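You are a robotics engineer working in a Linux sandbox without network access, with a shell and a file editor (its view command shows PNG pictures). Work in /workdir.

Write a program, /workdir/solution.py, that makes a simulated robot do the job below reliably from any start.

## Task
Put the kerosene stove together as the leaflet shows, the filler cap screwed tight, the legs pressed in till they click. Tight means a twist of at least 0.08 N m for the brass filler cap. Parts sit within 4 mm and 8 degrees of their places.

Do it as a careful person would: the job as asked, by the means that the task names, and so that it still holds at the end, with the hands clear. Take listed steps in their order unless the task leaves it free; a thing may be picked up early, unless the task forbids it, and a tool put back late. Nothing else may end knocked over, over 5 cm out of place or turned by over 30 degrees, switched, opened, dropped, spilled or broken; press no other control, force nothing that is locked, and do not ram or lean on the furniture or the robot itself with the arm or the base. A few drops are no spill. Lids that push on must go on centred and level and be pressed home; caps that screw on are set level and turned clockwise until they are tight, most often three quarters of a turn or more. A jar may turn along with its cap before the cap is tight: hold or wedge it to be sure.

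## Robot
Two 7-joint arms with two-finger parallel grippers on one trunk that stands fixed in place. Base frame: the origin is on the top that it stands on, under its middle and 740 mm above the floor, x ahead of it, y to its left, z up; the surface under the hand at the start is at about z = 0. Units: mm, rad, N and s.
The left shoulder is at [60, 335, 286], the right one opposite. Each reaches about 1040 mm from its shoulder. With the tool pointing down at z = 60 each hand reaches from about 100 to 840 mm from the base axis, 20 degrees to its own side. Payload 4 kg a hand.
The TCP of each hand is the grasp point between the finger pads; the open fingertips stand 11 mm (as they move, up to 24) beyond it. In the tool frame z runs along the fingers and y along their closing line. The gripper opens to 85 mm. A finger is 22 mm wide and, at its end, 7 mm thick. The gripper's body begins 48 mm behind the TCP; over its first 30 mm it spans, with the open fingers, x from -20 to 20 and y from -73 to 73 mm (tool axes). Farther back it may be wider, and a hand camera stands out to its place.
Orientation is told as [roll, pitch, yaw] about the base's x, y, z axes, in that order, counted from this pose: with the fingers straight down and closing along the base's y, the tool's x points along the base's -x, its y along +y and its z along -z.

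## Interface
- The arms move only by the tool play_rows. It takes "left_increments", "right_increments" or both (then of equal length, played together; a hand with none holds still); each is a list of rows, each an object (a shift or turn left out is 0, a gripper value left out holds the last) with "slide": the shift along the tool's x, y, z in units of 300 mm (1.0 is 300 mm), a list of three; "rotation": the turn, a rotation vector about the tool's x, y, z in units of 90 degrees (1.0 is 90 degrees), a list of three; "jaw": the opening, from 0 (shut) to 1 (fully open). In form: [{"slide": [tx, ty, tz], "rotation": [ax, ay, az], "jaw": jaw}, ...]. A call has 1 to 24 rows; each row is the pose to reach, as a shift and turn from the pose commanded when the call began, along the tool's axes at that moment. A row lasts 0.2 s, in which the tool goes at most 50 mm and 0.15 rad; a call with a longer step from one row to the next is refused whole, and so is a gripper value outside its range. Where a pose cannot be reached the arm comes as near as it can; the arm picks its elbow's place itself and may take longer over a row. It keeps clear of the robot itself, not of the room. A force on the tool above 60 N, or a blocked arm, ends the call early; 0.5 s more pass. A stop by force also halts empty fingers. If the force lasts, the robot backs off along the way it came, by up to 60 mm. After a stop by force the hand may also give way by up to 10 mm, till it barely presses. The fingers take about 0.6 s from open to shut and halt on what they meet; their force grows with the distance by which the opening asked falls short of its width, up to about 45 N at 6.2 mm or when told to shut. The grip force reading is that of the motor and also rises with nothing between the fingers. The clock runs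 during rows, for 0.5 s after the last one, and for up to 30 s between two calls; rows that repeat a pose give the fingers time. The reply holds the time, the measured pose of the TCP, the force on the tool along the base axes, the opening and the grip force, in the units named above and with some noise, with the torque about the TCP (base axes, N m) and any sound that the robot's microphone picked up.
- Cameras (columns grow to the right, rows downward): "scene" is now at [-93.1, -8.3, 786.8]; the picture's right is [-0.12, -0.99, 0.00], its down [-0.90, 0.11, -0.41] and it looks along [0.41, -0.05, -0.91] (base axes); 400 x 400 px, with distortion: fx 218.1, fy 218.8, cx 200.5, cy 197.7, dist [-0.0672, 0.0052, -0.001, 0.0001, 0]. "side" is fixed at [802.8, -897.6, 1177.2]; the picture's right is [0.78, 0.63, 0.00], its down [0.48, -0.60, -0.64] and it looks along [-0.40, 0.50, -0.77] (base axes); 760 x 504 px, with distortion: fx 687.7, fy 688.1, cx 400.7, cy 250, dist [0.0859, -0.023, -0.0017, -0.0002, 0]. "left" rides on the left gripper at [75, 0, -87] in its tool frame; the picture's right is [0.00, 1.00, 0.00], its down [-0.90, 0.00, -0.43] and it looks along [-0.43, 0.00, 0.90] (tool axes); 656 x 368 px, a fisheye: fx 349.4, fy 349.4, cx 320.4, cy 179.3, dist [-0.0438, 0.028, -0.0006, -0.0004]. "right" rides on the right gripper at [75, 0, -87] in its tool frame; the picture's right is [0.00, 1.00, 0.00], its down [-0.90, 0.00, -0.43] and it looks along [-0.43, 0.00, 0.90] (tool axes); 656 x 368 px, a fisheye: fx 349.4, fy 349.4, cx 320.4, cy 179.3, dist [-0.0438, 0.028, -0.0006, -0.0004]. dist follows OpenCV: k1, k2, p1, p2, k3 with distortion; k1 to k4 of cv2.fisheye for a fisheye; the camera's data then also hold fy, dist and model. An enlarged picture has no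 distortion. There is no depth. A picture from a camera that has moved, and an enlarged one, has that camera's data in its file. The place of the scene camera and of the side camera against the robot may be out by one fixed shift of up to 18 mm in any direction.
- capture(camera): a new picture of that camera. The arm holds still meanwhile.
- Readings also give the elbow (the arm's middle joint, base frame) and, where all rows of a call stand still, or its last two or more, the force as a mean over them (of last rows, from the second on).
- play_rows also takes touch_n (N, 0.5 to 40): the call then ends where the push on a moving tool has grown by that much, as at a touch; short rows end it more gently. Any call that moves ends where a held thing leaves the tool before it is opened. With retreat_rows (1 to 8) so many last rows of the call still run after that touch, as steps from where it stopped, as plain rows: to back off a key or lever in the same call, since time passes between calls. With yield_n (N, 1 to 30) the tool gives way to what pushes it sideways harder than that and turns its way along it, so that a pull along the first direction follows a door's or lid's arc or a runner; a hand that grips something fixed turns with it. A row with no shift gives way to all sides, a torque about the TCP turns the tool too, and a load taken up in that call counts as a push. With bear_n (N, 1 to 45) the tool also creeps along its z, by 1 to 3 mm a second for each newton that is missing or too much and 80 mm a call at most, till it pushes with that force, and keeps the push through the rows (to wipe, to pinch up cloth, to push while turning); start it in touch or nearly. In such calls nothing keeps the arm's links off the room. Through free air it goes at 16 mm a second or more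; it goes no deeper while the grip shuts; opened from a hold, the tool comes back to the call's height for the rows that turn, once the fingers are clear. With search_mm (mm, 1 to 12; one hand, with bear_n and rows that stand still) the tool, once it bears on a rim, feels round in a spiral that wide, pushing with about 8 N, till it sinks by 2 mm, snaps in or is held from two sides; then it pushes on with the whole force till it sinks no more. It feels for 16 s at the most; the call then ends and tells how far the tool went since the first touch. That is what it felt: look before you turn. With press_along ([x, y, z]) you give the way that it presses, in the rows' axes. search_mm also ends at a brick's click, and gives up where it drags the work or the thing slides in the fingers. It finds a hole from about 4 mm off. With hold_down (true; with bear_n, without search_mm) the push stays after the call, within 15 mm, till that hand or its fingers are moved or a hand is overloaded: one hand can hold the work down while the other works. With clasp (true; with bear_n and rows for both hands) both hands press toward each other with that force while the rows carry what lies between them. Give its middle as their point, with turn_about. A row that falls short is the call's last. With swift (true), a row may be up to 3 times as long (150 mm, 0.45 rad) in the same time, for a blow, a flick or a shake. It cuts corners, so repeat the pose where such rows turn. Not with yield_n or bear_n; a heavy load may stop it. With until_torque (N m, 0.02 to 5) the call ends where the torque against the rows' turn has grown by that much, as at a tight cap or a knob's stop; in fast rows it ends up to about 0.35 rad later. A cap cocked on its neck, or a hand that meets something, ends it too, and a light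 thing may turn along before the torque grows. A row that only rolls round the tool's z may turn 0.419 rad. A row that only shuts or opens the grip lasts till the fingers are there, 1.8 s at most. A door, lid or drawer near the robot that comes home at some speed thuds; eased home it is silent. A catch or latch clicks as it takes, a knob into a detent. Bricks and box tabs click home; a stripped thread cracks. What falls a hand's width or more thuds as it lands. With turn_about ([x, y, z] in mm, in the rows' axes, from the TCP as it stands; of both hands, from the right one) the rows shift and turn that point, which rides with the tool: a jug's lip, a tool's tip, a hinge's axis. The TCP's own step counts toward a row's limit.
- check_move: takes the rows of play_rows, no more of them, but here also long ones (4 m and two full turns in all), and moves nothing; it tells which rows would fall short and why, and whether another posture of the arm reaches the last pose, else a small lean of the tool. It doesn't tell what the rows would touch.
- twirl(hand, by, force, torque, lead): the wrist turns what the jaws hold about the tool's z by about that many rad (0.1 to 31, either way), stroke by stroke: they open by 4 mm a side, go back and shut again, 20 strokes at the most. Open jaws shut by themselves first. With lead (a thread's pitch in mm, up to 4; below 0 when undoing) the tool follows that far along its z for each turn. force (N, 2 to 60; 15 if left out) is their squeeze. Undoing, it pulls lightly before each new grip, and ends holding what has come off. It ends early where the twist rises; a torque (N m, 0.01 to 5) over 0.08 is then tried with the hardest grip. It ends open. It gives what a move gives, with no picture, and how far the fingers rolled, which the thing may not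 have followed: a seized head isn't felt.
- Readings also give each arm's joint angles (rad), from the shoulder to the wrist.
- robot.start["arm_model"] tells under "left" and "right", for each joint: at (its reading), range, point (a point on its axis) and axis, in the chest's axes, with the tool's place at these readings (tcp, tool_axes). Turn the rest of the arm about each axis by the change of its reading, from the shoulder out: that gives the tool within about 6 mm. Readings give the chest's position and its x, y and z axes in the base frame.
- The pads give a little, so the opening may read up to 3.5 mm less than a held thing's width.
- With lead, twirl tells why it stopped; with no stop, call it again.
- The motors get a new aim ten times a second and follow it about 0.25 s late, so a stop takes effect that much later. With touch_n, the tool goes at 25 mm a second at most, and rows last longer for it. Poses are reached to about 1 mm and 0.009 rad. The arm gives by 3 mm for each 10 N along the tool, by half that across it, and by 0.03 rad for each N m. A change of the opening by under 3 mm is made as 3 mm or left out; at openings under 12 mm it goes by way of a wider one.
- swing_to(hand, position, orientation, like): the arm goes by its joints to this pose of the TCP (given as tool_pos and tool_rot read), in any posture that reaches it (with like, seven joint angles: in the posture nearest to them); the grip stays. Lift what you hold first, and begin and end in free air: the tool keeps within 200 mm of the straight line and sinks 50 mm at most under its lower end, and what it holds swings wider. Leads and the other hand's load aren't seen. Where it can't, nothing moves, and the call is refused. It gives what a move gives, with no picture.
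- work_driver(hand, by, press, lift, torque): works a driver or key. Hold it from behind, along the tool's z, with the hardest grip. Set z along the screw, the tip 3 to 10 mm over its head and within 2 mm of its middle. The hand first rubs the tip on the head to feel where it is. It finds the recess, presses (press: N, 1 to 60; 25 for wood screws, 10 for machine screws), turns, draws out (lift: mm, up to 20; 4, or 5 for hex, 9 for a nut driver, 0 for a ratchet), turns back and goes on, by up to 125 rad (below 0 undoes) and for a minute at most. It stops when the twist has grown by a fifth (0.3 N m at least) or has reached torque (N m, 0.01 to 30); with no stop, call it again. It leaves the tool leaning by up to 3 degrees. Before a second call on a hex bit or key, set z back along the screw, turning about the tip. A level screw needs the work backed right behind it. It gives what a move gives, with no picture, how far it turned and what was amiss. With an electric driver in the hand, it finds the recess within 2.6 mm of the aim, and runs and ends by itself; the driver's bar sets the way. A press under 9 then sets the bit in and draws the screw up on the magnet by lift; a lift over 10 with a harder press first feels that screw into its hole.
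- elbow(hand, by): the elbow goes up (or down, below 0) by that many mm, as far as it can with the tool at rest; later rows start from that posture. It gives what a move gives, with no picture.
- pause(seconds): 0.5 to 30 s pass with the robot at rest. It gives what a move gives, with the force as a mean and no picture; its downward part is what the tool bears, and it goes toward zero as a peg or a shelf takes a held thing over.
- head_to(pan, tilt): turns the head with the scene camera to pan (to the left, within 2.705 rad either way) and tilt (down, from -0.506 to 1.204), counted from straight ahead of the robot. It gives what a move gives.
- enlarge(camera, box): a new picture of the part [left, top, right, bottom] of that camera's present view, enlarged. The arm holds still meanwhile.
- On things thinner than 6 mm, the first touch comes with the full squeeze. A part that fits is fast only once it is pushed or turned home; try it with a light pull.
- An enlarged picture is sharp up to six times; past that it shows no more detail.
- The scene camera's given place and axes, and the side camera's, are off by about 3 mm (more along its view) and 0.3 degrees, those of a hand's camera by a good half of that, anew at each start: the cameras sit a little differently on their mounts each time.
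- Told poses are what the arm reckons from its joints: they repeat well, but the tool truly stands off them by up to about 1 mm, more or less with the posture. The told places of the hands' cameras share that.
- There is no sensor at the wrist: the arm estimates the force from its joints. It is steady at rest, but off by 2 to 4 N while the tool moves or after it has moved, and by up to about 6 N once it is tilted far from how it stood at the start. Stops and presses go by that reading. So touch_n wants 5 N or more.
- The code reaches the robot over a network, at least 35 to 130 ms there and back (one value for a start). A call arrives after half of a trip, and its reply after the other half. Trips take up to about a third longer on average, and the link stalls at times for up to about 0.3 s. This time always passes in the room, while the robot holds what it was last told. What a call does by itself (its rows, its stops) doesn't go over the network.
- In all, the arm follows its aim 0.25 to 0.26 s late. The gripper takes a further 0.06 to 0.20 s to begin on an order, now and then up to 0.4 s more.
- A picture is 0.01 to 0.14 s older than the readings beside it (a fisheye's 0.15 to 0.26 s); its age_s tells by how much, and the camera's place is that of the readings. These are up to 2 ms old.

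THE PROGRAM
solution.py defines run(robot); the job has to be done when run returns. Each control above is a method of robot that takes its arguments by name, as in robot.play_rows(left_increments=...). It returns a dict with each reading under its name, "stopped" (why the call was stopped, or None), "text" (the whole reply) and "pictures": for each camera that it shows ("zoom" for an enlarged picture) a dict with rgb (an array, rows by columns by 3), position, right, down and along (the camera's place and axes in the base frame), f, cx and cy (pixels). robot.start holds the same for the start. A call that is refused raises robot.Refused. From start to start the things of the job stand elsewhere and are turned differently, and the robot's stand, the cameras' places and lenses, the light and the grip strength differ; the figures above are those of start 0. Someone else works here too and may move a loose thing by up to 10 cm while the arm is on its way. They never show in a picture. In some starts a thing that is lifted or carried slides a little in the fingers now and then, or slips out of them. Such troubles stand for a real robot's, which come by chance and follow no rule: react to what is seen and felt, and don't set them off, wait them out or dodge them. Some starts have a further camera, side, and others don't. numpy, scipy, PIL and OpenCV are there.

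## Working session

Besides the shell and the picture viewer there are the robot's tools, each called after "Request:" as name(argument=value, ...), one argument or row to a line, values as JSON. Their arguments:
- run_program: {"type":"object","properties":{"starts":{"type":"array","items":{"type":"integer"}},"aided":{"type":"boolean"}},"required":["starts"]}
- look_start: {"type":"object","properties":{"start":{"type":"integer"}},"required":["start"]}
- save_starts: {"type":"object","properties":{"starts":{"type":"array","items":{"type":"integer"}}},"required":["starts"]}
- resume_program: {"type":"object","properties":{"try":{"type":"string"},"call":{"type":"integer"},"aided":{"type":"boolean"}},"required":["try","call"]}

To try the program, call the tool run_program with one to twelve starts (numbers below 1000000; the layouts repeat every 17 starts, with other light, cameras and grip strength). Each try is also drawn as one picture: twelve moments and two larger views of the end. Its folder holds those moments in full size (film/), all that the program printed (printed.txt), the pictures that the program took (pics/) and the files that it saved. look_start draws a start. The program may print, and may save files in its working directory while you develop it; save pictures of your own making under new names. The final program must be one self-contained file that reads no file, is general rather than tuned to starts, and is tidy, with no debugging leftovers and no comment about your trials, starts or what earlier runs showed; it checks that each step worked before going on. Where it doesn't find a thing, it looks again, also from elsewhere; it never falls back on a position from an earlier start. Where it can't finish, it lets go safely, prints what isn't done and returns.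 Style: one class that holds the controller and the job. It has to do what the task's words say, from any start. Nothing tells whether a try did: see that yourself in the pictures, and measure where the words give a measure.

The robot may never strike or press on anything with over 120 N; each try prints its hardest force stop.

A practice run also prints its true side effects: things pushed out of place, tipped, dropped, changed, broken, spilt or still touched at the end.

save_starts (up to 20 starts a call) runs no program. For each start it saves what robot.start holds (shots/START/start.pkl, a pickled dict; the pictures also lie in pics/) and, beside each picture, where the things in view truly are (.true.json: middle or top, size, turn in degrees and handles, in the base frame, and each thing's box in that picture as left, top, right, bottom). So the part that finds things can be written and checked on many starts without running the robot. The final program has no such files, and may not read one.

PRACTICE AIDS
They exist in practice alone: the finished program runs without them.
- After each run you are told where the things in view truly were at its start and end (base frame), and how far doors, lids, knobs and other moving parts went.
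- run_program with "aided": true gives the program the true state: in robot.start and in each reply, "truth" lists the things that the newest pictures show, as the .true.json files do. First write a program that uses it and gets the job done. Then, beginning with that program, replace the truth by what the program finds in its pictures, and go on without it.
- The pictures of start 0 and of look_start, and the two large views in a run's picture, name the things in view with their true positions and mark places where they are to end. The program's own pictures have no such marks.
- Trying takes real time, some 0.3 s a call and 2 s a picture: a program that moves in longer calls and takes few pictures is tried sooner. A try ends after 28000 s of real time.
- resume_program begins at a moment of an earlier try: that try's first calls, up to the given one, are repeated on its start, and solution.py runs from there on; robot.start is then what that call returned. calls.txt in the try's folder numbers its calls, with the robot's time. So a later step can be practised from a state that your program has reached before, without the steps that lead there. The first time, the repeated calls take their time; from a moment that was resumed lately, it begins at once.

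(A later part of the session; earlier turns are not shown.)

```bash
cd /workdir; cat dev/src/f_parts.py
```

```text
    # ------------------------------------------------------------ choosing a grip

    def hold(self, hand, part, poses, grip, near, costs=0.0, taking=False):
        """The handiest way to hold a part by a grip at one of the poses, in reach and touching nothing."""
        shut = hand_model(round(grip.width)).skin
        costs = np.repeat(np.broadcast_to(costs, len(poses)), len(spins(part.model)))
        poses = (np.array(poses)[:, None] @ spins(part.model)).reshape(-1, 4, 4)
        tools = poses @ grip.tool
        tilts = np.arccos(np.clip(-tools[:, 2, 2], -1, 1))
        level = np.minimum(carried(poses, part.model.skin)[..., 2].min(1), 0)
        lowest = (shut @ tools[:, 2, :3].T).min(0) + tools[:, 2, 3]
        fair = (tilts < 95 * DEG) & (np.abs(tools[:, 2, 1]) < 0.75) & (lowest > level + 0.3)
        costs, choices, best = costs + 4 * tilts + 4 * np.abs(tools[:, 2, 1]), [], None
        for number in [k for k in np.argsort(costs) if fair[k]][:48]:
            joints, cost = self.posture(hand, tools[number], near)
            if joints is not None:
                choices.append(Record(cost=cost + costs[number], tool=tools[number], pose=poses[number], joints=joints))
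        for choice in sorted(choices, key=lambda choice: choice.cost):
            if best and best.cost <= choice.cost:
                break
            if self.vet(hand, part, grip, choice, taking) and (not best or choice.cost < best.cost) \
                    and self.can_get(hand, near, shifted(choice.tool, (110 if taking else 70) * choice.way)):
                best = choice
        return best

    def vet(self, hand, part, grip, hold, taking):
        """Whether the hand can get to a hold and away.  Notes the ways in and out, and adds to its cost."""
        others, tool, itself = self.standing(part), hold.tool, Record(model=part.model, pose=hold.pose)
        fingers = carried(tool, hand_model(round(grip.width + grip.spare)).skin)
        balls, radii = arm_balls(forward(self.arms[hand], hold.joints)[0])
        pillar = self.pillars[OTHER[hand]]
        from_robot = min(gap(fingers, [MAST, self.pillars[hand][0]], reach=35),
                         gap(fingers + [[0 * Z], [150 * Z]], pillar, 3.0),
                         gap(balls[:, 6:], [MAST, *pillar], radii[6:] + 6))
        if from_robot < 12 or (gaps(balls[0, 6:], others, 70) - radii[6:]).min() < 11 \
                or gap(carried(tool, hand_model(round(grip.width)).skin), others, reach=1) < 0.3:
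            return False
        hold.cost += (35 - from_robot) / 10 + self.dislike(hand, tool)

        def room_along(way, *left_behind):
            if self.posture(hand, shifted(tool, 110 * way), hold.joints)[0] is None:
                return 0.0
            swept = fingers + np.array([0, 12, 30, 60])[:, None, None] * way
            return min(gap(swept, others, reach=12), 4 * gap(swept, left_behind, reach=3) + 1)

        back, up = -tool[:3, 2], unit(Z - tool[:3, 1] * tool[2, 1]) if taking else Z
        free = above = room_along(up, itself)
        hold.way, hold.lift = up, Z
        if taking and back @ up < 0.99:
            behind, above = room_along(back, itself), room_along(up)
            if behind > min(free, 3):
                hold.way, free = back, behind
            if part.strayed and (above < 1 or gap(surface(part) + 20 * Z, others) < -2):
                hold.lift, above = back, behind
                hold.cost += 3 * (gap(surface(part) + 20 * back, others) < -2)
        foot = carried(hold.pose, sole(part.model)) + 12 * Z
        hold.cost += (12 - free) / 4 + 4 * hidden(foot, self.eye(hand, tool)[:3, 3], others).mean()
        return min(free, above) > 1

    def plan(self, part, grips, targets, costs):
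        """The hand, the grip and the holds with which to take a part and to put it at one of the targets."""
        poses = [part.pose]
        if part.kind in REVERSIBLE and part.pose[2, 2] < 0.7:
            poses.append(upended(part))

        def least(grip, ends, more=0.0):
            tools = np.array(ends)[:, None] @ spins(part.model) @ grip.tool
            return (4 * np.arccos(np.clip(-tools[..., 2, 2], -1, 1)).min(1) + more).min()

        best, enough = None, np.inf
        for bound, _, grip in sorted((grip.cost + least(grip, poses) + least(grip, targets, costs), number, grip)
                                     for number, grip in enumerate(grips)):
            if bound > enough:
                break
            for hand in HANDS:
                take = self.hold(hand, part, poses, grip, self.joints(hand), taking=True)
                if not take:
                    continue
                drawn_back = self.posture(hand, shifted(take.tool, 110 * take.way), take.joints)[0]
                put = self.hold(hand, part, targets, grip, drawn_back, costs)
                if put and (not best or grip.cost + take.cost + put.cost < best.cost):
                    best = Record(cost=grip.cost + take.cost + put.cost, hand=hand, grip=grip, take=take, put=put)
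                    enough = min(enough, bound + 4.5, best.cost - 1)
        return best

    def free_spots(self, part):
        """A few clear places on the table, near a part, at which both hands are at ease."""
        spots = grid(self.table, 25)
        obstacles = [MAST, *self.standing(part), *(pillar[0] for pillar in self.pillars.values())]
        taken = np.vstack([surface(thing)[::4, :2] for thing in obstacles])
        room = np.minimum(cKDTree(taken).query(spots[:, :2])[0], -outside(self.table, spots) - 50) - part.model.size / 2
        shoulders = [arm.points[1] for arm in self.arms.values()]
        stretch = sum(np.abs(np.linalg.norm((spots - shoulder)[:, :2], axis=1) - 430) for shoulder in shoulders)
        away = np.linalg.norm((spots - middle(part))[:, :2], axis=1)
        merit = 4 * np.minimum(room, 75) - 0.3 * stretch - 0.2 * np.abs(away - 120) - np.maximum(250 - spots[:, 0], 0)
        for _ in range(4):
            spot = spots[merit.argmax()]
            merit[np.linalg.norm(spots - spot, axis=1) < 110] = -np.inf
            yield spot

    def lays(self, part):
        """For a few clear places, the poses in which a part can rest there, and a cost for those not upright."""
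        stances = [frame(rotation=turn(Z, yaw)) @ shifted(stance, -carried(stance, part.model.centre) * (1, 1, 0))
                   for stance in STANCES[part.kind]
                   for yaw in np.arange(0, 360, 45 if part.model.fold or abs(stance[2, 2]) < 0.99 else 360) * DEG]
        for spot in self.free_spots(part):
            yield shifted(np.array(stances), spot), 8.0 * np.arccos([stance[2, 2] for stance in stances])

    def plan_aside(self, part, grips):
        """A plan for laying a part down at a clear place."""
        return next(filter(None, (self.plan(part, grips, *lay) for lay in self.lays(part))), None)

    def plan_fitting(self, part, step, seat):
        """A plan for putting a part into a seat or, if that is deep, far enough for it to drop home."""
        targets = [seat, shifted(seat, (step.depth - 14) * Z)] if step.depth > 30 else [seat]
        return self.plan(part, usual_grips(part), targets, 6.0 * np.arange(len(targets)))

    def is_handy(self, part):
        """Whether a part can be taken from above by one of its usual grips."""
        return any(self.hold(hand, part, [part.pose], grip, self.joints(hand), taking=True)
                   for grip in GRIPS[part.kind] if grip.cost == 0 and grip.tool[2, 2] < -0.85 for hand in HANDS)

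    def hemmed_in(self, step, seat):
        """The loose parts that would no longer be handy once a step is done."""
        near = [part for part in self.things if part.kind in STANDING_UP and part.kind != step.kind and not part.fitted
                and part.relaid < 2 and np.linalg.norm((middle(part) - seat[:3, 3])[:2]) < 280]
        self.things.append(new_thing(step.kind, seat))
        near = [part for part in near if not self.is_handy(part)]
        self.things.pop()
        return [part for part in near if self.is_handy(part)]

    def choose(self, step, seat):
        """The part to move next for a step, a plan for it, and whether that only lays it down handier.

        So are laid down parts that the step would hem in, and those that cannot go straight to
        their seat, or only awkwardly: with the hand nearly level, or a pot rest held lengthwise.
        """
        for part in self.hemmed_in(step, seat):
            if plan := self.plan_aside(part, usual_grips(part)):
                return part, plan, True
        loose = sorted((thing for thing in self.of_kind(step.kind) if not thing.fitted),
                       key=lambda part: np.linalg.norm(middle(part) - seat[:3, 3]))
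        for parts in ([part for part in loose if part.strayed], [part for part in loose if not part.strayed]):
            fallbacks = []
            for part in parts:
                if plan := self.plan_fitting(part, step, seat):
                    awkward = plan.put.tool[2, 2] > -0.64 or (part.kind == "rest" and plan.grip.width > 10)
                    if not awkward or part.relaid > 1 or part.kind not in STANDING_UP:
                        return part, plan, False
                    fallbacks.append((part, plan, False))
            for part in parts:
                if part.relaid < 3 and (plan := self.plan_aside(part, usual_grips(part))):
                    return part, plan, True
            if fallbacks:
                return fallbacks[0]
            for part in parts:
                if part.relaid < 3 and (plan := self.plan_aside(part, makeshift_grips(part, self.standing(part)))):
                    return part, plan, True
        return self.doubt(min(loose, key=lambda part: part.doubts), "cannot be reached")

    # ------------------------------------------------------------ taking and putting

    def sight(self, hand, thing, shift, earlier=()):
        """Look at a thing that stands within so many mm of where it is known, and note its place."""
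        views = [*earlier, self.view(hand, self.around(thing, shift + 4))]
        seen = Record(model=thing.model, pose=thing.pose)
        freedom = np.vstack([on_table(thing, shift, shift * DEG), freedom_of([(1.2 if earlier else 0.3) * Z])])
        fit(views, seen, self.standing(thing), freedom)
        if refine(views[-1:], Record(**vars(seen)), self.standing(thing), freedom) < 0.3:
            self.doubt(thing)
        thing.pose = seen.pose
        return views

    def straddle(self, hand, part, grip, way=Z):
        """Bring the open fingers round a part, coming against a way."""
        tips = carried(part.pose @ grip.tool, (0, 0, finger_reach(grip.width)))
        clear = min(((surface(part) - tips) @ way).max(), 45) + 8
        self.set_jaw(hand, grip.width + grip.spare)
        self.travel(hand, shifted(part.pose @ grip.tool, way * min(clear + max(62, 115 - crown(part)[2]), 110)))
        self.way_out[hand] = way
        views = self.sight(hand, part, 10)
        self.reach(hand, shifted(part.pose @ grip.tool, way * clear), 1.5)
        self.sight(hand, part, 2.5, views)
        self.reach(hand, shifted(part.pose @ grip.tool, way * clear), 0.7)
        left = (self.tool(hand) - part.pose @ grip.tool)[:3, 3] @ way
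        if self.push(hand, -left * way, 4.0, 9) > 2.5:
            raise RuntimeError(f"the fingers ran into something at the {part.kind}")

    def grasp(self, hand, part, grip):
        self.set_jaw(hand, 0)
        if abs(self.opening(hand) - grip.width + 0.5) > 3.5:
            raise RuntimeError(f"the fingers did not shut on the {part.kind}")

    def pick(self, hand, part, grip, hold):
        """Take a part by a grip and lift it."""
        part.pose = hold.pose
        self.straddle(hand, part, grip, hold.way)
        self.grasp(hand, part, grip)
        part.origin, part.grip, part.in_hand = part.pose, grip, inverse(self.tool(hand)) @ part.pose
        part.in_hand[1, 3] = inverse(grip.tool)[1, 3]
        self.held[hand], part.as_taken, width = part, part.in_hand, self.opening(hand)
        if self.push(hand, hold.lift * (80 - 35 * hold.lift[2]), 10.0, 20) > 10 or abs(self.opening(hand) - width) > 3:
            raise RuntimeError(f"the {part.kind} did not come up with the hand")
        self.way_out[hand] = Z

    def ahead(self, hand, tool):
        """The level direction in which a hand's camera looks past the fingers."""
        level = unit(np.cross(tool[:3, 1], Z))
        return level * np.sign(level @ (tool - self.eye(hand, tool))[:3, 3])

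    def outlook(self, hand, entry):
        """A pose of the held part near the one at which it enters its seat, from which the seat can be seen."""
        part, choices = self.held[hand], []
        mouth, tool = carried(entry, sole(part.model)), entry @ inverse(part.in_hand)
        gripper = hand_model(round(self.opening(hand)))
        for aside in (0, 10, 20, 35, -35, -60):
            for height in (15, 25, 40):
                shift = aside * self.ahead(hand, tool) + height * Z
                load = [Record(model=part.model, pose=shifted(entry, shift)),
                        Record(model=gripper, pose=shifted(tool, shift))]
                if aside == 0 or min(gap(surface(thing), self.standing()) for thing in load) > 6:
                    covered = hidden(mouth, self.eye(hand, load[1].pose)[:3, 3], load).mean()
                    choices.append((covered + np.linalg.norm(shift) / 150, len(choices), load[0].pose))
        return min(choices)[2]

    def see_in_hand(self, hand, view):
        """Whether a view shows the held part, which may have slid or swung in the fingers.  Notes its place."""
        part, tool = self.held[hand], self.tool(hand)
        x, y, z = tool[:3, :3].T
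        tips, taken = carried(tool, (0, 0, finger_reach(part.grip.width) - 7)), tool @ part.as_taken

        def sight(pose, slide, swing, rock, cost):
            seen = Record(model=part.model, pose=pose, favoured=y @ pose[:3, :3])
            shifts, arm = freedom_of([1.4 * x, 1.8 * y, 1.4 * z, slide * Z]), middle(seen) - tips
            turns = [np.append(np.cross(axis, arm), axis) for axis in (swing * y, rock * np.cross(y, Z))]
            support = fit([view], seen, self.standing(), np.vstack([shifts, *turns]))
            return Record(pose=seen.pose, merit=support - cost - 0.1 * (gap(surface(seen), self.standing()) < -2))

        sights = [sight(taken, 1.6, 0.015, 0.012, 0.0)]
        if part.in_hand is not part.as_taken:
            sights.append(sight(part.pose, 1.6, 0.015, 0.012, 0.03))
        if all(seen.merit < 0.45 for seen in sights):
            farthest = min(carried(taken, part.model.skin)[:, 2].max() - tips[2] + 7, 45)
            sights += [sight(twisted(shifted(taken, -slid * Z), np.append(0 * y, swung * y), tips),
                             4.5, 0.14, 0.03 + slid / 400, 0.12 + 0.2 * abs(swung))
                       for slid in np.arange(3, farthest + 4, 8) for swung in (0.0, -0.25, 0.25, -0.5, 0.5)]
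< truncated lines 248-288 >
...  return hold.pose

    def insert(self, hand, bases, seat, depth):
        """Lower the held part into a seat that it enters so many mm higher.

        After a miss it aims anew, a little farther or nearer, which is what the camera judges worst.
        """
        part, first, place = self.held[hand], min(depth, 8), inverse(self.tank.pose) @ shifted(seat, depth * Z)
        for farther in (0.0, 0.0, 1.0, -1.0, 0.0, 2.0, -2.0, 3.0, -3.0, 1.5, -1.5):
            entry = self.tank.pose @ place
            self.travel(hand, self.outlook(hand, entry) @ inverse(part.in_hand))
            expected = part.pose
            entry = shifted(self.aim(hand, bases, entry) @ entry, farther * self.ahead(hand, self.tool(hand)))
            if not is_at(part, expected, 4.0):
                place = inverse(self.tank.pose) @ shifted(self.as_held(hand, [shifted(entry, -depth * Z)]), depth * Z)
                continue
            self.hover(hand, shifted(entry, Z * max(8, part.pose[2, 3] - entry[2, 3])))
            self.hover(hand, shifted(entry, 3 * Z), 0.5)
            if self.sink(hand, shifted(entry, -first * Z), (7, 8)) > first / 2 and part.kind != "rest":
                self.feel(hand)
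            entered = part.pose[2, 3] < entry[2, 3] - first / 2
            if entered and self.sink(hand, shifted(entry, -depth * Z), (7, 10)) < max(4, depth - 11):
                return
            self.line(hand, shifted(self.tool(hand), Z * max(entry[2, 3] + 16 - part.pose[2, 3], 10)), 10.0)
        part.doubts += 1
        raise RuntimeError(f"the {part.kind} does not go in")

    def sink(self, hand, pose, touches):
        """Push the held part down to a pose, anew after each light touch.  Gives how many mm are left."""
        part = self.held[hand]
        for touch in touches:
            left = part.pose[2, 3] - pose[2, 3]
            if left > 2:
                self.push(hand, -Z * (left + 1.5), 1.0 if left < 13 else 2.5, touch)
        return part.pose[2, 3] - pose[2, 3]

    def bear(self, hand, force, **options):
        """Press straight down with a force."""
        down = (-Z @ self.tool(hand)[:3, :3]).tolist()
        self.act("play_rows", **{hand + "_increments": [{}] * 10}, bear_n=force, press_along=down, **options)

    def feel(self, hand):
        """Search for the seat with the held part, which bears on its rim."""
        self.bear(hand, 9, search_mm=3.5)
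        self.bear(hand, 2)

    def release(self, hand):
        """Open the fingers and lift them clear of the part that they held."""
        part, self.held[hand] = self.held[hand], None
        self.set_jaw(hand, part.grip.width + part.grip.spare)
        tips = carried(self.tool(hand), (0, 0, finger_reach(part.grip.width)))
        self.line(hand, shifted(self.tool(hand), Z * (crown(part)[2] + 15 - tips[2])), 10.0)

    def set_down(self, hand, pose):
        """Put the held part down at a pose."""
        part = self.held[hand]
        if np.linalg.norm((part.pose - pose)[:2, 3]) > 5:
            self.travel(hand, shifted(pose, 60 * Z) @ inverse(part.in_hand))
            seen = self.see_in_hand(hand, self.view(hand, self.around(part, 15)))
            if seen and not is_at(part, shifted(pose, 60 * Z), 4.0):
                pose = self.as_held(hand, [pose])
                self.travel(hand, shifted(pose, 60 * Z) @ inverse(part.in_hand))
            self.hover(hand, shifted(pose, 50 * Z), 0.7)
        if self.sink(hand, pose, (7, 8)) > 5:
            self.feel(hand)
            if self.sink(hand, pose, (7,)) > 5:
                raise RuntimeError(f"the {part.kind} does not go down where it should")
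        self.release(hand)
        part.pose = pose

    def lay_aside(self, hand, pose):
        """Put the held part down at a pose on the bare table."""
        part = self.held[hand]
        self.set_down(hand, pose)
        part.strayed, part.block, part.relaid = False, None, part.relaid + 1

    def let_go(self, hand):
        """Lower the held part till something bears it, and leave it there."""
        part = self.held[hand]
        for _ in range(6):
            if self.push(hand, -72 * Z, 3.0, 7) > 3:
                break
        self.release(hand)
        self.lose(part)

    def put_back(self, hand):
        """Empty a hand: where the part came from if that is near or a hole, else at a clear place, else right there."""
        part = self.held[hand]
        if part.block or np.linalg.norm((part.pose - part.origin)[:3, 3]) < 12:
            self.attempt(self.set_down, hand, part.origin)
        for lay in self.lays(part):
            if self.held[hand] and self.attempt(lambda: self.lay_aside(hand, self.as_held(hand, *lay))) and part.doubts:
                self.lose(part)
        if self.held[hand]:
            self.let_go(hand)

    def recover(self):
        """Put back what the hands hold, and take them clear of what they were at."""
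        for hand in HANDS:
            if self.held[hand]:
                self.attempt(self.put_back, hand)
            if self.tool(hand)[2, 3] < 300:
                self.attempt(self.set_jaw, hand, self.opening(hand) + 5)
                self.attempt(self.push, hand, 60 * self.way_out[hand], 10.0, 15)
            self.way_out[hand] = Z

    # ------------------------------------------------------------ the steps

    def bases(self, step):
        return [thing for thing in self.of_kind(step.base) if thing.fitted]

    def seat(self, step):
        bases = self.bases(step)
        return (bases[0] if len(bases) == 1 else self.tank).pose @ step.place

    def sits(self, view, part, seat):
        """Whether a view shows a part on a seat.  If so, its place is noted."""
        stove = self.stove(part)
        register(view, stove, [*self.standing(part, *stove), Record(model=part.model, pose=seat)])
        seen = Record(model=part.model, pose=seat)
        support = fit([view], seen, self.standing(part), freedom_of([2 * X, 2 * Y, 2 * Z], [0.03 * X, 0.03 * Y]))
        like_its_hole = part.kind == "wick" and angle_between(view.pose[:3, 3] - crown(seen), Z) < 15 * DEG
        if support < 0.4 or like_its_hole or not is_at(seen, seat):
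            return False
        part.pose = shifted(seat, (middle(seen) - carried(seat, part.model.centre)) * (1, 1, 0))
        return True

    def level(self, hand, ring):
        """Tap the ring down over a leg where it has tipped up and stuck.  Gives the hand that is then above it."""
        legs = self.of_kind("leg")
        for _ in range(3):
            seen = Record(model=ring.model, pose=ring.pose)
            fit([self.view(hand, self.around(ring, 10))], seen, self.standing(ring),
                freedom_of([3 * X, 3 * Y, 3 * Z], [0.05 * X, 0.05 * Y, 0.01 * Z]))
            heights = carried(seen.pose @ inverse(ring.pose), [crown(leg) for leg in legs])[:, 2]
            if np.ptp(heights) < 3.2:
                break
            leg = legs[heights.argmax()]
            inside_the_rim = shifted(leg.pose, 3 * unit((middle(ring) - middle(leg)) * (1, 1, 0)))
            hand, pose = self.handiest(leg, inside_the_rim, TAPPING_GRIP)
            self.take_turn(hand, pose)
            self.set_jaw(hand, TAPPING_GRIP.width + TAPPING_GRIP.spare)
            self.travel(hand, shifted(pose @ TAPPING_GRIP.tool, 45 * Z))
            self.reach(hand, shifted(pose @ TAPPING_GRIP.tool, 15 * Z), 0.7)
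            self.push(hand, -20 * Z, 1.5, 10)
            self.line(hand, shifted(self.tool(hand), 70 * Z))
        return hand

    def confirm(self, hand, part, seat):
        """See that a part sits on a seat: with the hand that put it there, or else from another side."""
        part.pose = seat
        if part.kind in ("ring", "rest"):
            hand = self.level(hand, *self.of_kind("ring"))
        points, outward = self.around(part, 30), np.arctan2(*(middle(part) - middle(self.tank))[1::-1])
        sides = [polar(0.6, outward + angle, 1) for angle in (-1, 1)]
        if not (self.sits(self.view(hand, points), part, seat)
                or self.sits(self.look_from(sides, crown(part), 130, points), part, seat)):
            self.lose(part)
            raise RuntimeError(f"the {part.kind} does not sit in its place")

    def install(self, step):
        """Put a part on the seat of a step.  Gives the part, or None if it was only laid down handier."""
        seat = self.seat(step)
        for part in self.of_kind(step.kind):
            if part.strayed and is_at(part, seat, 3.5):
                part.pose = seat
                return part
        part, plan, aside = self.choose(step, seat)
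        self.take_turn(plan.hand, plan.take.tool, plan.put.tool)
        self.pick(plan.hand, part, plan.grip, plan.take)
        if aside:
            self.lay_aside(plan.hand, plan.put.pose)
            return None
        self.insert(plan.hand, self.bases(step), plan.put.pose, step.depth - (plan.put.pose - seat)[2, 3])
        self.release(plan.hand)
        self.confirm(plan.hand, part, self.seat(step))
        return part

    def take_hold(self, part, grip, hand, pose):
        """Shut the fingers of a hand on a part that is on the stove."""
        part.pose = pose
        self.take_turn(hand, pose @ grip.tool)
        self.straddle(hand, part, grip)
        self.grasp(hand, part, grip)

    def handiest(self, leg, pose, grip):
        """The hand, and the turn of a leg's pose on the stove, with which a grip on it is had best."""
        holds = [(self.hold(hand, leg, [pose], grip, self.joints(hand)), hand) for hand in HANDS]
        holds = [(hold.cost, hand, hold.pose) for hold, hand in holds if hold]
        if not holds:
            raise RuntimeError("the leg cannot be reached")
        return min(holds)[1:]

    def press(self, leg):
        """Press a leg home, with the fingertips bearing on the shoulder under its pin."""
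        hand, pose = self.handiest(leg, leg.pose, PRESSING_GRIP)
        self.take_hold(leg, PRESSING_GRIP, hand, pose)
        for force in (20, 32, 45):
            if not self.snapped:
                self.bear(hand, force)
        if not self.snapped:
            self.line(hand, shifted(self.tool(hand), -10 * Z), 0.5)
        self.bear(hand, 2)
        self.set_jaw(hand, PRESSING_GRIP.width + PRESSING_GRIP.spare)
        self.line(hand, shifted(self.tool(hand), 30 * Z), 10.0)
        if not self.snapped:
            raise RuntimeError("the leg has not clicked")

    def wrench(self, cap):
        """The hand and the pose of the cap from which half a turn can be made, starting clear of the tray."""
        choices = []
        for hand, arm in self.arms.items():
            for yaw in np.array([0, 180, -30, 150, 30, 210]) * DEG:
                pose = frame(cap.pose[:3, 3], self.tank.pose[:3, :3] @ turn(Z, yaw))
                joints, cost = self.posture(hand, pose @ TURNING_GRIP.tool, self.joints(hand))
                if joints is not None and joints[6] * (arm.axes[6] @ arm.tool[:, 2]) < -0.75:
                    choices.append((cost + 3 * abs(np.sin(yaw)), hand, yaw, pose))
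        if not choices:
            raise RuntimeError("the cap cannot be reached")
        return min(choices)[1::2]

    def tighten(self, cap, seat):
        """Screw the cap down by half turns, till the wrist feels it tight."""
        grip = TURNING_GRIP
        hand, pose = self.wrench(cap)
        self.take_hold(cap, grip, hand, pose)
        start = self.tool(hand)
        for stroke in range(8):
            if stroke >= 4:
                self.act("twirl", hand=hand, by=0.5, force=40, torque=0.1, lead=3.0)
                if "torque" in (self.now["stopped"] or ""):
                    break
                self.grasp(hand, cap, grip)
            self.roll(hand, np.pi + 0.08, 0.3, 3.0)
            self.set_jaw(hand, grip.width + grip.spare)
            height = self.tool(hand)[2, 3]
            self.line(hand, shifted(self.tool(hand), 32 * Z))
            self.roll(hand, -np.pi, 0.4)
            self.reach(hand, shifted(start, Z * (height + 32 - start[2, 3])), 0.7)
            self.push(hand, Z * (max(height, start[2, 3] - 6) - self.tool(hand)[2, 3]), 4.0, 9)
            self.grasp(hand, cap, grip)
        else:
            raise RuntimeError("the cap does not get tight")
        self.line(hand, shifted(self.tool(hand), 70 * Z), 15.0)
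        cap.pose = shifted(seat, -6 * Z)
        self.shift_stove(self.view(hand, self.around(self.tank, 0)), [self.tank], 6)
        self.confirm(hand, cap, self.tank.pose @ frame(NECK - 12 * Z))

    def work(self, step):
        """Do what is left of a step."""
        for sought in list(self.lost):
            if {step.kind, step.base, "tank"} & {member.kind for member in sought.members}:
                self.retrieve(sought)
        for hand in sorted(set(HANDS) - self.calibrated):
            self.calibrate(hand)
        if not step.part:
            step.part = self.install(step)
            if not step.part:
                return
            step.part.fitted, step.part.strayed, step.part.doubts, step.part.block = True, False, 0, None
        if step.kind == "cap":
            self.tighten(step.part, self.seat(step))
        if step.kind == "leg" and not self.snapped:
            self.press(step.part)
        step.done, self.snapped = True, False

    def inspect(self):
        """Look at the finished stove from two sides for parts that have been pushed off their seats."""
        open_to_view = [step for step in self.steps if step.kind in ("spreader", "wide tube", "ring", "rest")]
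        points = np.vstack([self.around(step.part, 10) for step in open_to_view])
        target = np.append(middle(self.tank)[:2], points[:, 2].max())
        for angle in (0.5, 0.5 + np.pi, 2.0):
            view = self.look_from([polar(0.5, angle, 1)], target, 170, points)
            open_to_view = [step for step in open_to_view if not self.sits(view, step.part, step.part.pose)]
            if not open_to_view:
                return
        for step in open_to_view[::-1]:
            self.lose(step.part)

    def assemble(self):
        """Do the steps in their order, each again where it went wrong."""
        while left := [step for step in self.steps if not step.done]:
            step = left[0]
            step.tries += 1
            if step.tries > 12:
                raise RuntimeError(f"giving up on the {step.kind}")
            if not self.attempt(self.work, step):
                self.recover()
            elif all(step.done for step in self.steps):
                self.attempt(self.inspect)

    def run(self):
        """Do the job, take the hands clear, and tell what is left."""
        if self.attempt(self.survey):
            self.attempt(self.assemble)
        self.recover()
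        for hand in HANDS:
            self.attempt(self.take_turn, hand)
        left = [step.kind for step in self.steps if not step.done]
        print("Not done: " + ", ".join(left) if left else "The stove is together.")


def run(robot):
    StoveBuilder(robot).run()
```

```bash
cd /workdir; ls runs/036_start61; cat runs/036_start61/printed.txt | head -60; grep -n "no free way\|out of the way\|looked at" runs/036_start61/log.txt | head -20; cat dev/t_dbg.py
```

```text
calls.txt
ck0106.pkl
ck0121.pkl
ck0127.pkl
ck0162.pkl
ck0266.pkl
ck0288.pkl
ck0310.pkl
ck0333.pkl
ck0355.pkl
ck0381.pkl
ck0407.pkl
ck0429.pkl
ck0455.pkl
ck0479.pkl
ck0522.pkl
ck0561.pkl
ck0604.pkl
ck0630.pkl
ck0656.pkl
ck0685.pkl
ck0712.pkl
film
film.png
log.txt
o011.jpg
o012.jpg
o013.jpg
o014.jpg
o015.jpg
o016.jpg
o026.jpg
o027.jpg
o028.jpg
o031.jpg
o032.jpg
o033.jpg
o038.jpg
o039.jpg
o040.jpg
o041.jpg
o042.jpg
o043.jpg
o044.jpg
o045.jpg
o046.jpg
o047.jpg
o048.jpg
o049.jpg
o050.jpg
o051.jpg
o052.jpg
o053.jpg
o054.jpg
o055.jpg
o056.jpg
o057.jpg
o058.jpg
o059.jpg
o060.jpg
o061.jpg
o062.jpg
o063.jpg
o064.jpg
o065.jpg
o066.jpg
o067.jpg
o068.jpg
o069.jpg
o070.jpg
o071.jpg
o072.jpg
o073.jpg
o074.jpg
o075.jpg
o076.jpg
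o077.jpg
o078.jpg
o079.jpg
o080.jpg
o081.jpg
o082.jpg
o083.jpg
o084.jpg
o085.jpg
o086.jpg
o087.jpg
o088.jpg
o089.jpg
o090.jpg
o091.jpg
o092.jpg
o093.jpg
o094.jpg
o095.jpg
o096.jpg
o097.jpg
o098.jpg
o099.jpg
o100.jpg
o101.jpg
o102.jpg
o103.jpg
o104.jpg
o105.jpg
o106.jpg
o107.jpg
o108.jpg
o109.jpg
o110.jpg
o111.jpg
o112.jpg
o113.jpg
o114.jpg
o115.jpg
o116.jpg
o117.jpg
o118.jpg
o119.jpg
o120.jpg
o121.jpg
o122.jpg
o123.jpg
o124.jpg
o125.jpg
o126.jpg
o127.jpg
pics
printed.txt
solution.py
v001.pkl
v002.pkl
v003.pkl
v004.pkl
v005.pkl
v006.pkl
v007.pkl
v008.pkl
v009.pkl
v010.pkl
v011.pkl
v012.pkl
v013.pkl
v014.pkl
v015.pkl
v016.pkl
v017.pkl
v018.pkl
v019.pkl
v020.pkl
v021.pkl
v022.pkl
v023.pkl
v024.pkl
v025.pkl
v026.pkl
v027.pkl
v028.pkl
v029.pkl
v030.pkl
v031.pkl
v032.pkl
v033.pkl
v034.pkl
v035.pkl
v036.pkl
v037.pkl
v038.pkl
v039.pkl
v040.pkl
v041.pkl
v042.pkl
v043.pkl
v044.pkl
v045.pkl
v046.pkl
v047.pkl
v048.pkl
v049.pkl
v050.pkl
v051.pkl
v052.pkl
v053.pkl
v054.pkl
v055.pkl
v056.pkl
v057.pkl
v058.pkl
v059.pkl
v060.pkl
v061.pkl
v062.pkl
v063.pkl
v064.pkl
v065.pkl
v066.pkl
v067.pkl
v068.pkl
v069.pkl
v070.pkl
v071.pkl
v072.pkl
v073.pkl
v074.pkl
v075.pkl
v076.pkl
v077.pkl
v078.pkl
v079.pkl
v080.pkl
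v081.pkl
v082.pkl
v083.pkl
v084.pkl
v085.pkl
v086.pkl
v087.pkl
v088.pkl
v089.pkl
v090.pkl
v091.pkl
v092.pkl
v093.pkl
v094.pkl
v095.pkl
v096.pkl
v097.pkl
v098.pkl
v099.pkl
v100.pkl
v101.pkl
v102.pkl
v103.pkl
v104.pkl
v105.pkl
v106.pkl
v107.pkl
v108.pkl
v109.pkl
v110.pkl
v111.pkl
v112.pkl
v113.pkl
v114.pkl
v115.pkl
v116.pkl
v117.pkl
v118.pkl
v119.pkl
v120.pkl
v121.pkl
v122.pkl
v123.pkl
v124.pkl
v125.pkl
v126.pkl
v127.pkl
the fingers did not shut on the cap
the cap is not where it was
the right hand has no free way
the right arm cannot get out of the way
the right arm cannot get out of the way
the right arm cannot get out of the way
a place cannot be looked at
the right arm cannot get out of the way
the right arm cannot get out of the way
the right arm cannot get out of the way
the right arm cannot get out of the way
the right arm cannot get out of the way
no cap is where one seemed to be
no cap is where one seemed to be
The stove is together.
217:SAY the right hand has no free way
232:SAY the right arm cannot get out of the way
233:SAY the right arm cannot get out of the way
234:SAY the right arm cannot get out of the way
235:SAY a place cannot be looked at
236:SAY the right arm cannot get out of the way
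237:SAY the right arm cannot get out of the way
238:SAY the right arm cannot get out of the way
239:SAY the right arm cannot get out of the way
240:SAY the right arm cannot get out of the way


import pickle, time, traceback, base64, zlib
np.set_printoptions(precision=2,suppress=True,linewidth=200)
LOG=open('log.txt','w')
def log(*a): print(*a,file=LOG,flush=True)
_print=print
def print(*a,**k):
    _print(*a,**k)
    if not k: log('SAY',*a)
def P(T): return '%s %s'%(T[:3,3].round(2),(Rotation.from_matrix(T[:3,:3]).as_rotvec()/DEG).round(2))
KIND={id(m):k for k,m in MODELS.items()}
_search=search; QUIET=[0]
def search(sought,*a,**k):
    QUIET[0]+=1; r=_search(sought,*a,**k); QUIET[0]-=1
    if r and r[0].merit>0.05: log('search',sought.kind,'ZOOM' if a[0][0].fisheye is None else '',[(round(float(t.merit),2),round(float(t.support),2),round(float(t.shown),2),carried(t.pose,t.model.centre).round().tolist()) for t in r[:3]])
    return r
def draw(views,thing,others):
    for v in views:
        if not hasattr(v,'shown'): v.shown=v.rgb.copy()
        pts,_=visible_outline(v,thing,others,7)
        for u in project(v,carried(thing.pose,pts)): cv2.circle(v.shown,(int(round(u[0])),int(round(u[1]))),1,(255,0,0) if 'green' in thing.model.colours else (0,255,255),-1)
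        cv2.imwrite('o%03d.jpg'%v.n,v.shown[...,::-1])
_anywhere=search_anywhere
def search_anywhere(model,views,known,*a,**k):
    t=time.process_time(); QUIET[0]+=1; r=_anywhere(model,views,known,*a,**k); QUIET[0]-=1
    log('ANYWHERE',KIND.get(id(model)),[v.n for v in views],'merit %.2f'%r.merit,middle(r),'axis',r.pose[:3,2],'%.1fs'%(time.process_time()-t)); draw(views,r,known)
    return r
_fit=fit
def fit(views,thing,others,freedom):
    a=thing.pose; s=_fit(views,thing,others,freedom)
    if not QUIET[0]:
        c=thing.model.centre*(1,1,0) if id(thing.model) in KIND else thing.model.centre
        log('  fit',KIND.get(id(thing.model)),[v.n for v in views],'s=%.2f'%s,'at',carried(thing.pose,c),'moved',carried(thing.pose,c)-carried(a,c),(Rotation.from_matrix(thing.pose[:3,:3]@a[:3,:3].T).as_rotvec()/DEG).round(2))
        draw(views,thing,others)
    return s
class Dbg(StoveBuilder):
    n=0; calls=0
    def act(self,control,**a):
        before=self.now
        try: return super().act(control,**a)
        finally:
            r=self.now; self.calls+=r is not before
            if r is before: log('REFUSED',control,a if control=='swing_to' else '')
            h=a.get('hand') or next((h for h in HANDS if h+'_increments' in a),None) or (control=='pause' and next((h for h in HANDS if self.held[h]),None))
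            if h:
                extra=[l for l in r['text'].split('\n') if not l.startswith(('clock','left_','right_','chest','head','left joints','right joints','truth'))]
                log('  #%d %.1f %s %s'%(self.calls,r['clock'],control[:5],h[0]),r[h+'_tool_pos'],r[h+'_tool_rot'],'F',r[h+'_ft_force'],'w',r[h+'_gripper_width'],{k:v for k,v in a.items() if k not in('hand','position','orientation','like','seconds',h+'_increments')} or '',r[h+'_joint angles'] if control=='swing_to' else '',' | '.join(extra))
    def view(self,hand,points=None):
        v=super().view(hand,points); self.n+=1; self.calls+=1; v.n=self.n
        slim=lambda ts:[(t.kind,t.pose) for t in ts]
        d={k:x for k,x in vars(v).items() if k not in('cache','robot','rgb')}
        d.update(hand=hand,now={k:x for k,x in self.now.items() if k not in('pictures','text')},things=slim(self.things),png=cv2.imencode('.png',v.rgb)[1],table=self.table)
        pickle.dump(d,open('v%03d.pkl'%self.n,'wb')); log('  view',self.n,hand,'zoom %.1f'%(v.f/349.4))
        return v
    def truth(self,hand,part):
        if 'truth' not in self.robot.start: return
        r=self.robot.capture(camera=hand); self.calls+=1
        ts=sorted(r.get('truth',[]),key=lambda t:np.linalg.norm(np.array(t['centre'])-middle(part)))
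        log('TRUTH',[(t['name'],t['centre'],t['yaw'],t['tilt']) for t in ts[:1]],'mine',middle(part))
    def confirm(self,hand,part,seat):
        log('RELEASED',part.kind,P(part.pose))
        try: super().confirm(hand,part,seat)
        finally: self.truth(hand,part)
    def work(self,step):
        self.checkpoint('step %d %s try %d'%([s is step for s in self.steps].index(True),step.kind,step.tries))
        super().work(step)
    def survey(self):
        if not self.things: super().survey()
        log('FOUND',[(t.kind,t.pose[:3,3].round().tolist()) for t in self.things],'LOST',[s.kind for s in self.lost])
    def plan(self,part,*a):
        t=time.process_time(); p=super().plan(part,*a)
        log('PLAN',part.kind,middle(part),len(a[1]),p and (p.hand,round(float(p.cost),1),([g is p.grip for g in GRIPS[part.kind]]+[True]).index(True),len(a[0]),'tilts',round(angle_between(p.take.tool[:3,2],-Z)/DEG),round(angle_between(p.put.tool[:3,2],-Z)/DEG)),'%.1fs'%(time.process_time()-t)); return p
    def checkpoint(self,name):
        class Pk(pickle.Pickler):
            def persistent_id(s,o): return KIND.get(id(o))
        d={k:x for k,x in vars(self).items() if k not in('robot','now')}; d['now']={k:x for k,x in self.now.items() if k not in('pictures','text')}
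        d['lenses']={h:{**l,'rgb':np.zeros((368,656,0),np.uint8)} for h,l in self.lenses.items()}
        with open('ck%04d.pkl'%self.calls,'wb') as f: Pk(f).dump(d)
        log('CHECKPOINT',self.calls,name,'clock',self.now['clock'])
def builder(robot,cls=Dbg):
    if 'STATE' not in globals(): return cls(robot)
    import io
    class Un(pickle.Unpickler):
        def persistent_load(s,k): return MODELS[k]
    b=cls.__new__(cls); vars(b).update(Un(io.BytesIO(zlib.decompress(base64.b64decode(STATE)))).load()); b.robot=robot; b.now=robot.start
    if not hasattr(b,'trail'):
        b.trail={h:[] for h in HANDS}; b.phantoms=[]
        for t in b.things+[m for s in b.lost for m in s.members]: t.missed_at=middle(t)
    return b
```

```bash
cd /workdir; sed -n 185,275p runs/036_start61/log.txt | cut -c1-260; cat dev/off.py
```

```text
  fit cap [28] s=0.02 at [44.38 88.43 -1.52] moved [-6.38  2.96 -0.  ] [0. 0. 0.]
SAY the cap is not where it was
  #126 340.6 play_ r [74.3, 108.3, 134.4] [0.0, -0.26, -2.358] F [2.3, -0.4, -1.0] w 44.1   
  #127 343.6 play_ r [85.7, 119.5, 193.3] [0.0, -0.26, -2.358] F [0.1, -1.2, -2.0] w 44.1 {'touch_n': 15}  
CHECKPOINT 127 step 0 cap try 3 clock 343.6
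  #128 345.3 play_ r [85.1, 119.9, 223.0] [0.0, -0.26, -2.356] F [0.7, 0.7, -1.7] w 44.1   
  #129 348.2 swing r [393.4, -70.6, 286.0] [-0.009, -0.171, -3.135] F [0.7, 0.7, -1.1] w 44.1  [0.586, 0.393, 0.002, 1.447, -0.103, 1.442, -0.559] 
  #130 351.1 swing r [439.5, -404.0, 342.5] [-0.009, -0.091, 2.365] F [0.7, 1.7, 0.5] w 44.1  [-0.199, 0.234, 0.054, 1.48, -0.066, 1.504, -0.518] 
  #131 354.1 swing r [229.3, -629.9, 391.2] [-0.002, -0.002, 1.571] F [1.0, 0.7, 1.3] w 44.1  [-0.96, 0.07, 0.112, 1.517, -0.01, 1.557, -0.497] 
  #132 357.1 swing l [71.5, 79.6, 370.1] [0.002, 0.349, 0.0] F [0.0, -0.6, 2.7] w 85.1  [1.073, -0.08, -0.051, 1.792, -0.318, 1.587, 2.04] 
  view 29 left zoom 1.0
search cap  [(0.34, 0.48, 1.0, [82.0, 47.0, 9.0]), (0.33, 0.5, 1.0, [82.0, 46.0, 9.0]), (0.24, 0.42, 1.0, [82.0, 41.0, 9.0])]
  #135 362.0 swing l [126.4, 20.6, 160.8] [-0.002, 0.351, -0.525] F [-1.3, -0.5, 0.1] w 85.1  [1.091, 0.419, -0.086, 1.925, -0.199, 1.089, 2.611] 
  view 30 left zoom 3.4
search cap ZOOM [(0.6, 0.81, 1.0, [83.0, 45.0, 9.0]), (0.6, 0.8, 1.0, [83.0, 45.0, 9.0]), (0.6, 0.8, 1.0, [83.0, 45.0, 9.0])]
PLAN cap [82.71 45.15  9.  ] 1 ('right', 10.5, 9, 31, 'tilts', 30, 30) 4.1s
  #138 371.5 swing l [332.6, 115.0, 269.5] [0.007, 0.178, 0.103] F [-0.2, -1.9, 0.9] w 85.1  [0.508, 0.241, -0.077, 1.724, -0.093, 1.321, 2.482] 
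  #139 373.7 swing l [399.6, 335.9, 390.7] [-0.003, -0.003, 0.783] F [0.5, -1.9, -1.4] w 85.1  [0.04, 0.056, 0.066, 1.532, -0.003, 1.548, 2.384] 
  #140 374.9 play_ r [229.6, -629.7, 391.0] [0.0, -0.002, 1.573] F [1.2, 0.7, 1.4] w 38.8   
  #141 377.9 swing r [444.8, -413.9, 315.4] [0.044, -0.166, 2.451] F [0.2, -1.2, 0.4] w 38.8  [-0.201, 0.33, 0.061, 1.443, -0.049, 1.538, -0.421] 
  #142 380.8 swing r [406.4, -85.4, 225.2] [0.042, -0.347, -2.962] F [0.7, -1.5, 0.2] w 38.8  [0.562, 0.592, 0.021, 1.368, -0.093, 1.522, -0.337] 
  #143 383.5 swing r [114.0, 99.7, 124.2] [0.002, -0.525, -2.094] F [2.1, 0.5, 1.2] w 38.8  [1.326, 0.852, -0.024, 1.297, -0.131, 1.499, -0.257] 
  view 31 right zoom 3.0
  fit cap [31] s=0.56 at [83.36 46.81 -0.03] moved [ 0.64  1.65 -0.03] [0. 0. 0.]
  #146 386.2 play_ r [94.2, 64.7, 50.5] [0.0, -0.525, -2.095] F [0.4, 0.1, 1.4] w 38.8   
  view 32 right zoom 2.0
  fit cap [31, 32] s=0.54 at [82.57 45.53 -1.31] moved [-0.78 -1.28 -1.28] [0. 0. 0.]
  #149 388.5 play_ r [93.2, 63.9, 49.4] [0.0, -0.526, -2.094] F [0.8, 0.0, 0.6] w 38.8   
  #150 390.7 play_ r [86.8, 53.5, 27.8] [0.0, -0.523, -2.094] F [0.9, 0.8, 2.8] w 38.8 {'touch_n': 9}  
  #151 392.1 play_ r [87.0, 53.5, 27.7] [0.0, -0.523, -2.094] F [1.1, 1.1, 2.7] w 27.0   
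  #152 394.6 play_ r [87.0, 53.9, 73.1] [0.0, -0.523, -2.094] F [2.3, -1.2, -0.8] w 27.0 {'touch_n': 20}  
  #153 396.7 swing l [399.9, 335.0, 390.5] [-0.002, -0.003, 0.782] F [0.6, -2.1, -1.3] w 85.1  [0.042, 0.058, 0.065, 1.532, -0.002, 1.548, 2.382] 
SAY the right hand has no free way
  #154 400.4 swing r [262.1, 38.6, 89.2] [0.002, -0.524, -1.307] F [-0.4, 0.6, 1.3] w 27.0  [1.253, 0.831, -0.024, 1.482, 0.3, 1.297, 0.412] 
  #155 401.5 pause r [261.5, 38.6, 88.8] [0.002, -0.524, -1.307] F [-0.1, 0.8, 1.4] w 27.0   
  view 33 right zoom 1.7
  fit cap [33] s=0.59 at [265.15  28.13  60.08] moved [ 1.21 -1.66  0.28] [-0.15 -0.18 -0.  ]
  #157 402.9 play_ r [259.9, 39.7, 78.5] [0.002, -0.525, -1.306] F [1.5, -0.4, 2.6] w 27.0 {'touch_n': 14}  
  #158 407.7 play_ r [259.8, 40.0, 27.8] [0.002, -0.524, -1.307] F [1.4, 0.2, 2.5] w 27.0 {'touch_n': 7}  
  #159 409.1 play_ r [259.8, 39.9, 27.8] [0.002, -0.524, -1.307] F [1.3, 0.1, 2.1] w 38.8   
  #160 410.3 play_ r [259.9, 39.7, 55.8] [0.002, -0.524, -1.307] F [1.2, -0.3, -0.2] w 38.8   
  #161 411.6 play_ r [260.0, 39.8, 56.2] [0.002, -0.524, -1.307] F [1.2, -0.4, 0.0] w 43.7   
  #162 414.6 play_ r [260.0, 40.2, 116.1] [0.002, -0.524, -1.307] F [2.0, 0.8, 1.6] w 44.1 {'touch_n': 15}  
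CHECKPOINT 162 step 0 cap try 4 clock 414.6
  #163 417.1 swing l [317.6, 45.9, 370.2] [0.004, 0.347, 0.527] F [1.0, -2.4, 1.7] w 85.1  [0.543, 0.257, -0.054, 1.417, -0.298, 1.625, 2.026] 
  view 34 left zoom 1.0
search cap  [(0.49, 0.74, 0.7, [262.0, 31.0, 9.0]), (0.31, 0.47, 0.73, [262.0, 31.0, 9.0]), (0.19, 0.36, 0.85, [265.0, 34.0, 13.0])]
SAY the right arm cannot get out of the way
SAY the right arm cannot get out of the way
SAY the right arm cannot get out of the way
SAY a place cannot be looked at
SAY the right arm cannot get out of the way
SAY the right arm cannot get out of the way
SAY the right arm cannot get out of the way
SAY the right arm cannot get out of the way
SAY the right arm cannot get out of the way
  #166 450.7 swing r [179.0, -5.5, 288.8] [0.071, -0.096, -1.466] F [0.9, -0.1, -0.4] w 43.7  [1.225, 0.166, -0.094, 1.747, 0.12, 1.299, 0.323] 
  #167 453.2 swing r [88.7, -104.1, 370.1] [0.003, 0.347, -1.567] F [1.0, 1.3, -1.7] w 43.7  [1.272, -0.469, -0.026, 2.039, -0.108, 1.237, 0.293] 
  view 35 right zoom 1.0
search cap  [(0.53, 0.79, 1.0, [263.0, 29.0, 9.0]), (0.38, 0.58, 1.0, [264.0, 29.0, 9.0]), (0.34, 0.54, 1.0, [758.0, -186.0, 13.0])]
  #170 457.4 swing l [388.0, 248.0, 390.7] [-0.004, 0.002, 0.783] F [0.4, -0.7, 0.7] w 85.1  [0.325, 0.052, 0.094, 1.538, -0.009, 1.55, 2.126] 
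  #171 460.1 swing r [394.1, -2.7, 347.0] [0.0, 0.283, -2.647] F [0.5, 1.6, 0.3] w 44.1  [0.831, 0.182, -0.003, 1.567, 0.103, 1.127, -0.372] 
  #172 463.0 swing r [713.6, -160.0, 169.5] [0.002, 0.347, 2.621] F [-0.1, 1.1, -0.1] w 43.7  [0.377, 0.829, 0.003, 1.096, 0.316, 1.018, -1.035] 
  view 36 right zoom 3.4
search cap ZOOM [(0.13, 0.42, 0.95, [762.0, -154.0, 13.0]), (0.11, 0.42, 0.95, [762.0, -154.0, 13.0]), (0.1, 0.38, 1.0, [762.0, -169.0, 13.0])]
SAY no cap is where one seemed to be
  #175 467.8 swing r [734.7, -114.8, 160.7] [-0.002, 0.351, 2.096] F [1.9, 0.2, 0.9] w 43.7  [0.466, 1.121, 0.044, 0.506, 0.311, 1.491, -1.513] 
  view 37 right zoom 3.4
search cap ZOOM [(0.13, 0.53, 1.0, [762.0, -141.0, 13.0]), (0.13, 0.53, 1.0, [762.0, -137.0, 13.0]), (0.04, 0.13, 1.0, [766.0, -134.0, 13.0])]
SAY no cap is where one seemed to be
  #178 471.8 play_ r [734.7, -116.2, 190.4] [-0.002, 0.349, 2.098] F [-0.1, 1.3, 0.6] w 43.7   
  #179 475.1 swing r [459.9, -335.1, 375.8] [-0.003, 0.002, 1.573] F [1.8, 0.6, 0.5] w 43.7  [-0.017, 0.204, -0.005, 1.407, 0.003, 1.527, -1.555] 
  #180 478.5 swing r [229.8, -629.3, 390.4] [0.0, -0.002, 0.785] F [0.8, -1.2, -0.6] w 43.7  [-0.944, 0.068, 0.127, 1.522, -0.01, 1.553, -1.285] 
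  #181 489.3 swing l [298.5, 89.0, 278.8] [0.0, -0.353, -2.092] F [0.0, -1.4, -0.1] w 85.1  [0.457, 0.103, -0.01, 1.911, -0.382, 1.175, -1.358] 
  view 38 left zoom 1.8
  #184 494.5 swing l [354.0, 505.8, 391.1] [0.0, 0.002, -1.569] F [-1.4, -0.1, 1.7] w 85.1  [-0.394, 0.063, 0.161, 1.525, -0.009, 1.553, -1.019] 
  #185 497.3 swing r [423.3, -447.5, 359.1] [0.124, -0.014, 2.269] F [0.6, -0.1, 0.2] w 43.7  [-0.195, 0.223, 0.061, 1.442, 0.079, 1.56, -0.62] 
  #186 500.0 swing r [440.0, -153.3, 322.1] [0.162, -0.183, -2.552] F [1.1, -0.7, 0.9] w 43.7  [0.576, 0.389, 0.031, 1.351, 0.159, 1.578, 0.045] 
  #187 502.7 swing r [229.2, 89.4, 278.8] [0.001, -0.347, -1.047] F [1.4, -0.1, 0.7] w 44.1  [1.326, 0.546, -0.033, 1.267, 0.25, 1.588, 0.71] 
  view 39 right zoom 1.9
  #190 507.6 swing r [440.7, -155.3, 321.8] [-0.025, -0.23, -1.747] F [1.0, 0.5, 1.1] w 43.7  [0.518, 0.387, -0.035, 1.351, 0.168, 1.576, 0.826] 
  #191 510.4 swing r [423.7, -450.1, 358.9] [-0.021, -0.113, -2.449] F [1.0, 1.2, -1.1] w 43.7  [-0.265, 0.227, -0.01, 1.436, 0.082, 1.56, 0.942] 
  #192 513.1 swing r [229.3, -630.1, 390.0] [0.0, 0.003, 3.14] F [1.4, 0.4, -1.3] w 43.7  [-0.948, 0.068, 0.126, 1.522, -0.01, 1.55, 1.072] 
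  #193 516.5 swing l [416.0, 223.0, 336.2] [-0.152, -0.11, 2.895] F [-2.5, -0.9, -0.2] w 85.1  [0.417, 0.241, 0.024, 1.504, 0.129, 1.529, -0.154] 
  #194 519.8 swing l [228.8, -29.7, 278.7] [-0.002, -0.349, 1.047] F [0.2, -0.1, 2.1] w 85.1  [1.288, 0.412, -0.044, 1.489, 0.258, 1.499, 0.712] 
  view 40 left zoom 1.9
  #197 525.0 swing l [323.0, -4.1, 279.0] [0.004, -0.347, 2.618] F [-0.8, -0.6, -0.2] w 85.1  [0.826, 0.548, 0.002, 1.264, -0.105, 1.662, -0.293] 
  view 41 left zoom 1.9
  fit None [38] s=0.64 at [268.36  47.79  45.29] moved [-0.27  0.88  1.29] [ 0.    0.   -0.06]
  fit None [39] s=0.62 at [268.74  47.14  44.73] moved [0.11 0.23 0.73] [ 0.    0.   -0.49]
  fit None [40] s=0.61 at [267.87  46.5   44.82] moved [-0.75 -0.41  0.82] [ 0.    0.   -0.11]
"""offline: load a checkpoint with the readings of the last view"""
import sys,pickle,glob,time,re
sys.path.insert(0,'/workdir/dev')
from stove import *
import stove
np.set_printoptions(precision=2,suppress=True,linewidth=200)
class Un(pickle.Unpickler):
    def persistent_load(s,k): return MODELS[k]
def upgrade(b):
    if not hasattr(b,'trail'):
        b.trail={h:[] for h in HANDS}; b.phantoms=[]
        for t in b.things+[m for s in b.lost for m in s.members]: t.missed_at=middle(t)
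def load(run,call):
    d=sorted(glob.glob('/workdir/runs/%s*'%run))[0]
    b=StoveBuilder.__new__(StoveBuilder); vars(b).update(Un(open(d+'/ck%04d.pkl'%call,'rb')).load())
    b.dir=d; b.pillars={h:arm_things(a,np.zeros(7))[:2] for h,a in b.arms.items()}; b.bounds=elbow_room(b.table)
    vars(b).pop("floor",0)
    for t in b.things+[m for s in b.lost for m in s.members]: t.relaid=getattr(t,"relaid",0); t.doubts=getattr(t,"doubts",0); t.origin=getattr(t,"origin",t.pose)
    upgrade(b)
    if not hasattr(b,'now'): b.now=pickle.load(open(d+'/v%03d.pkl'%b.n,'rb'))['now']
    return b
def view(b,n):
    v=Record(**pickle.load(open(b.dir+'/v%03d.pkl'%n,'rb'))); v.rgb=cv2.imdecode(v.png,1); v.cache={}
    old=b.now; b.now=v.now; v.robot=[MAST,*b.body(HANDS[v.hand=='left']),*[b.body(v.hand)[k] for k in (0,1,4)]]; b.now=old
    return v
def overlay(v,thing,others=(),scale=2,col=(255,255,0),img=None):
    if img is None: img=cv2.resize(np.clip((v.rgb/255.)**0.6*255,0,255).astype(np.uint8)[...,::-1],None,fx=scale,fy=scale,interpolation=cv2.INTER_CUBIC)
    pts,_=visible_outline(v,thing,list(others),4)
    for u in project(v,carried(thing.pose,pts)): cv2.circle(img,(int(round((u[0]+.5)*scale-.5)),int(round((u[1]+.5)*scale-.5))),1,col,-1)
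    return img
def truth(v,name,near):
    return min((t for t in v.now['truth'] if name in t['name']),key=lambda t:np.linalg.norm(np.array(t['centre'])-near))
```

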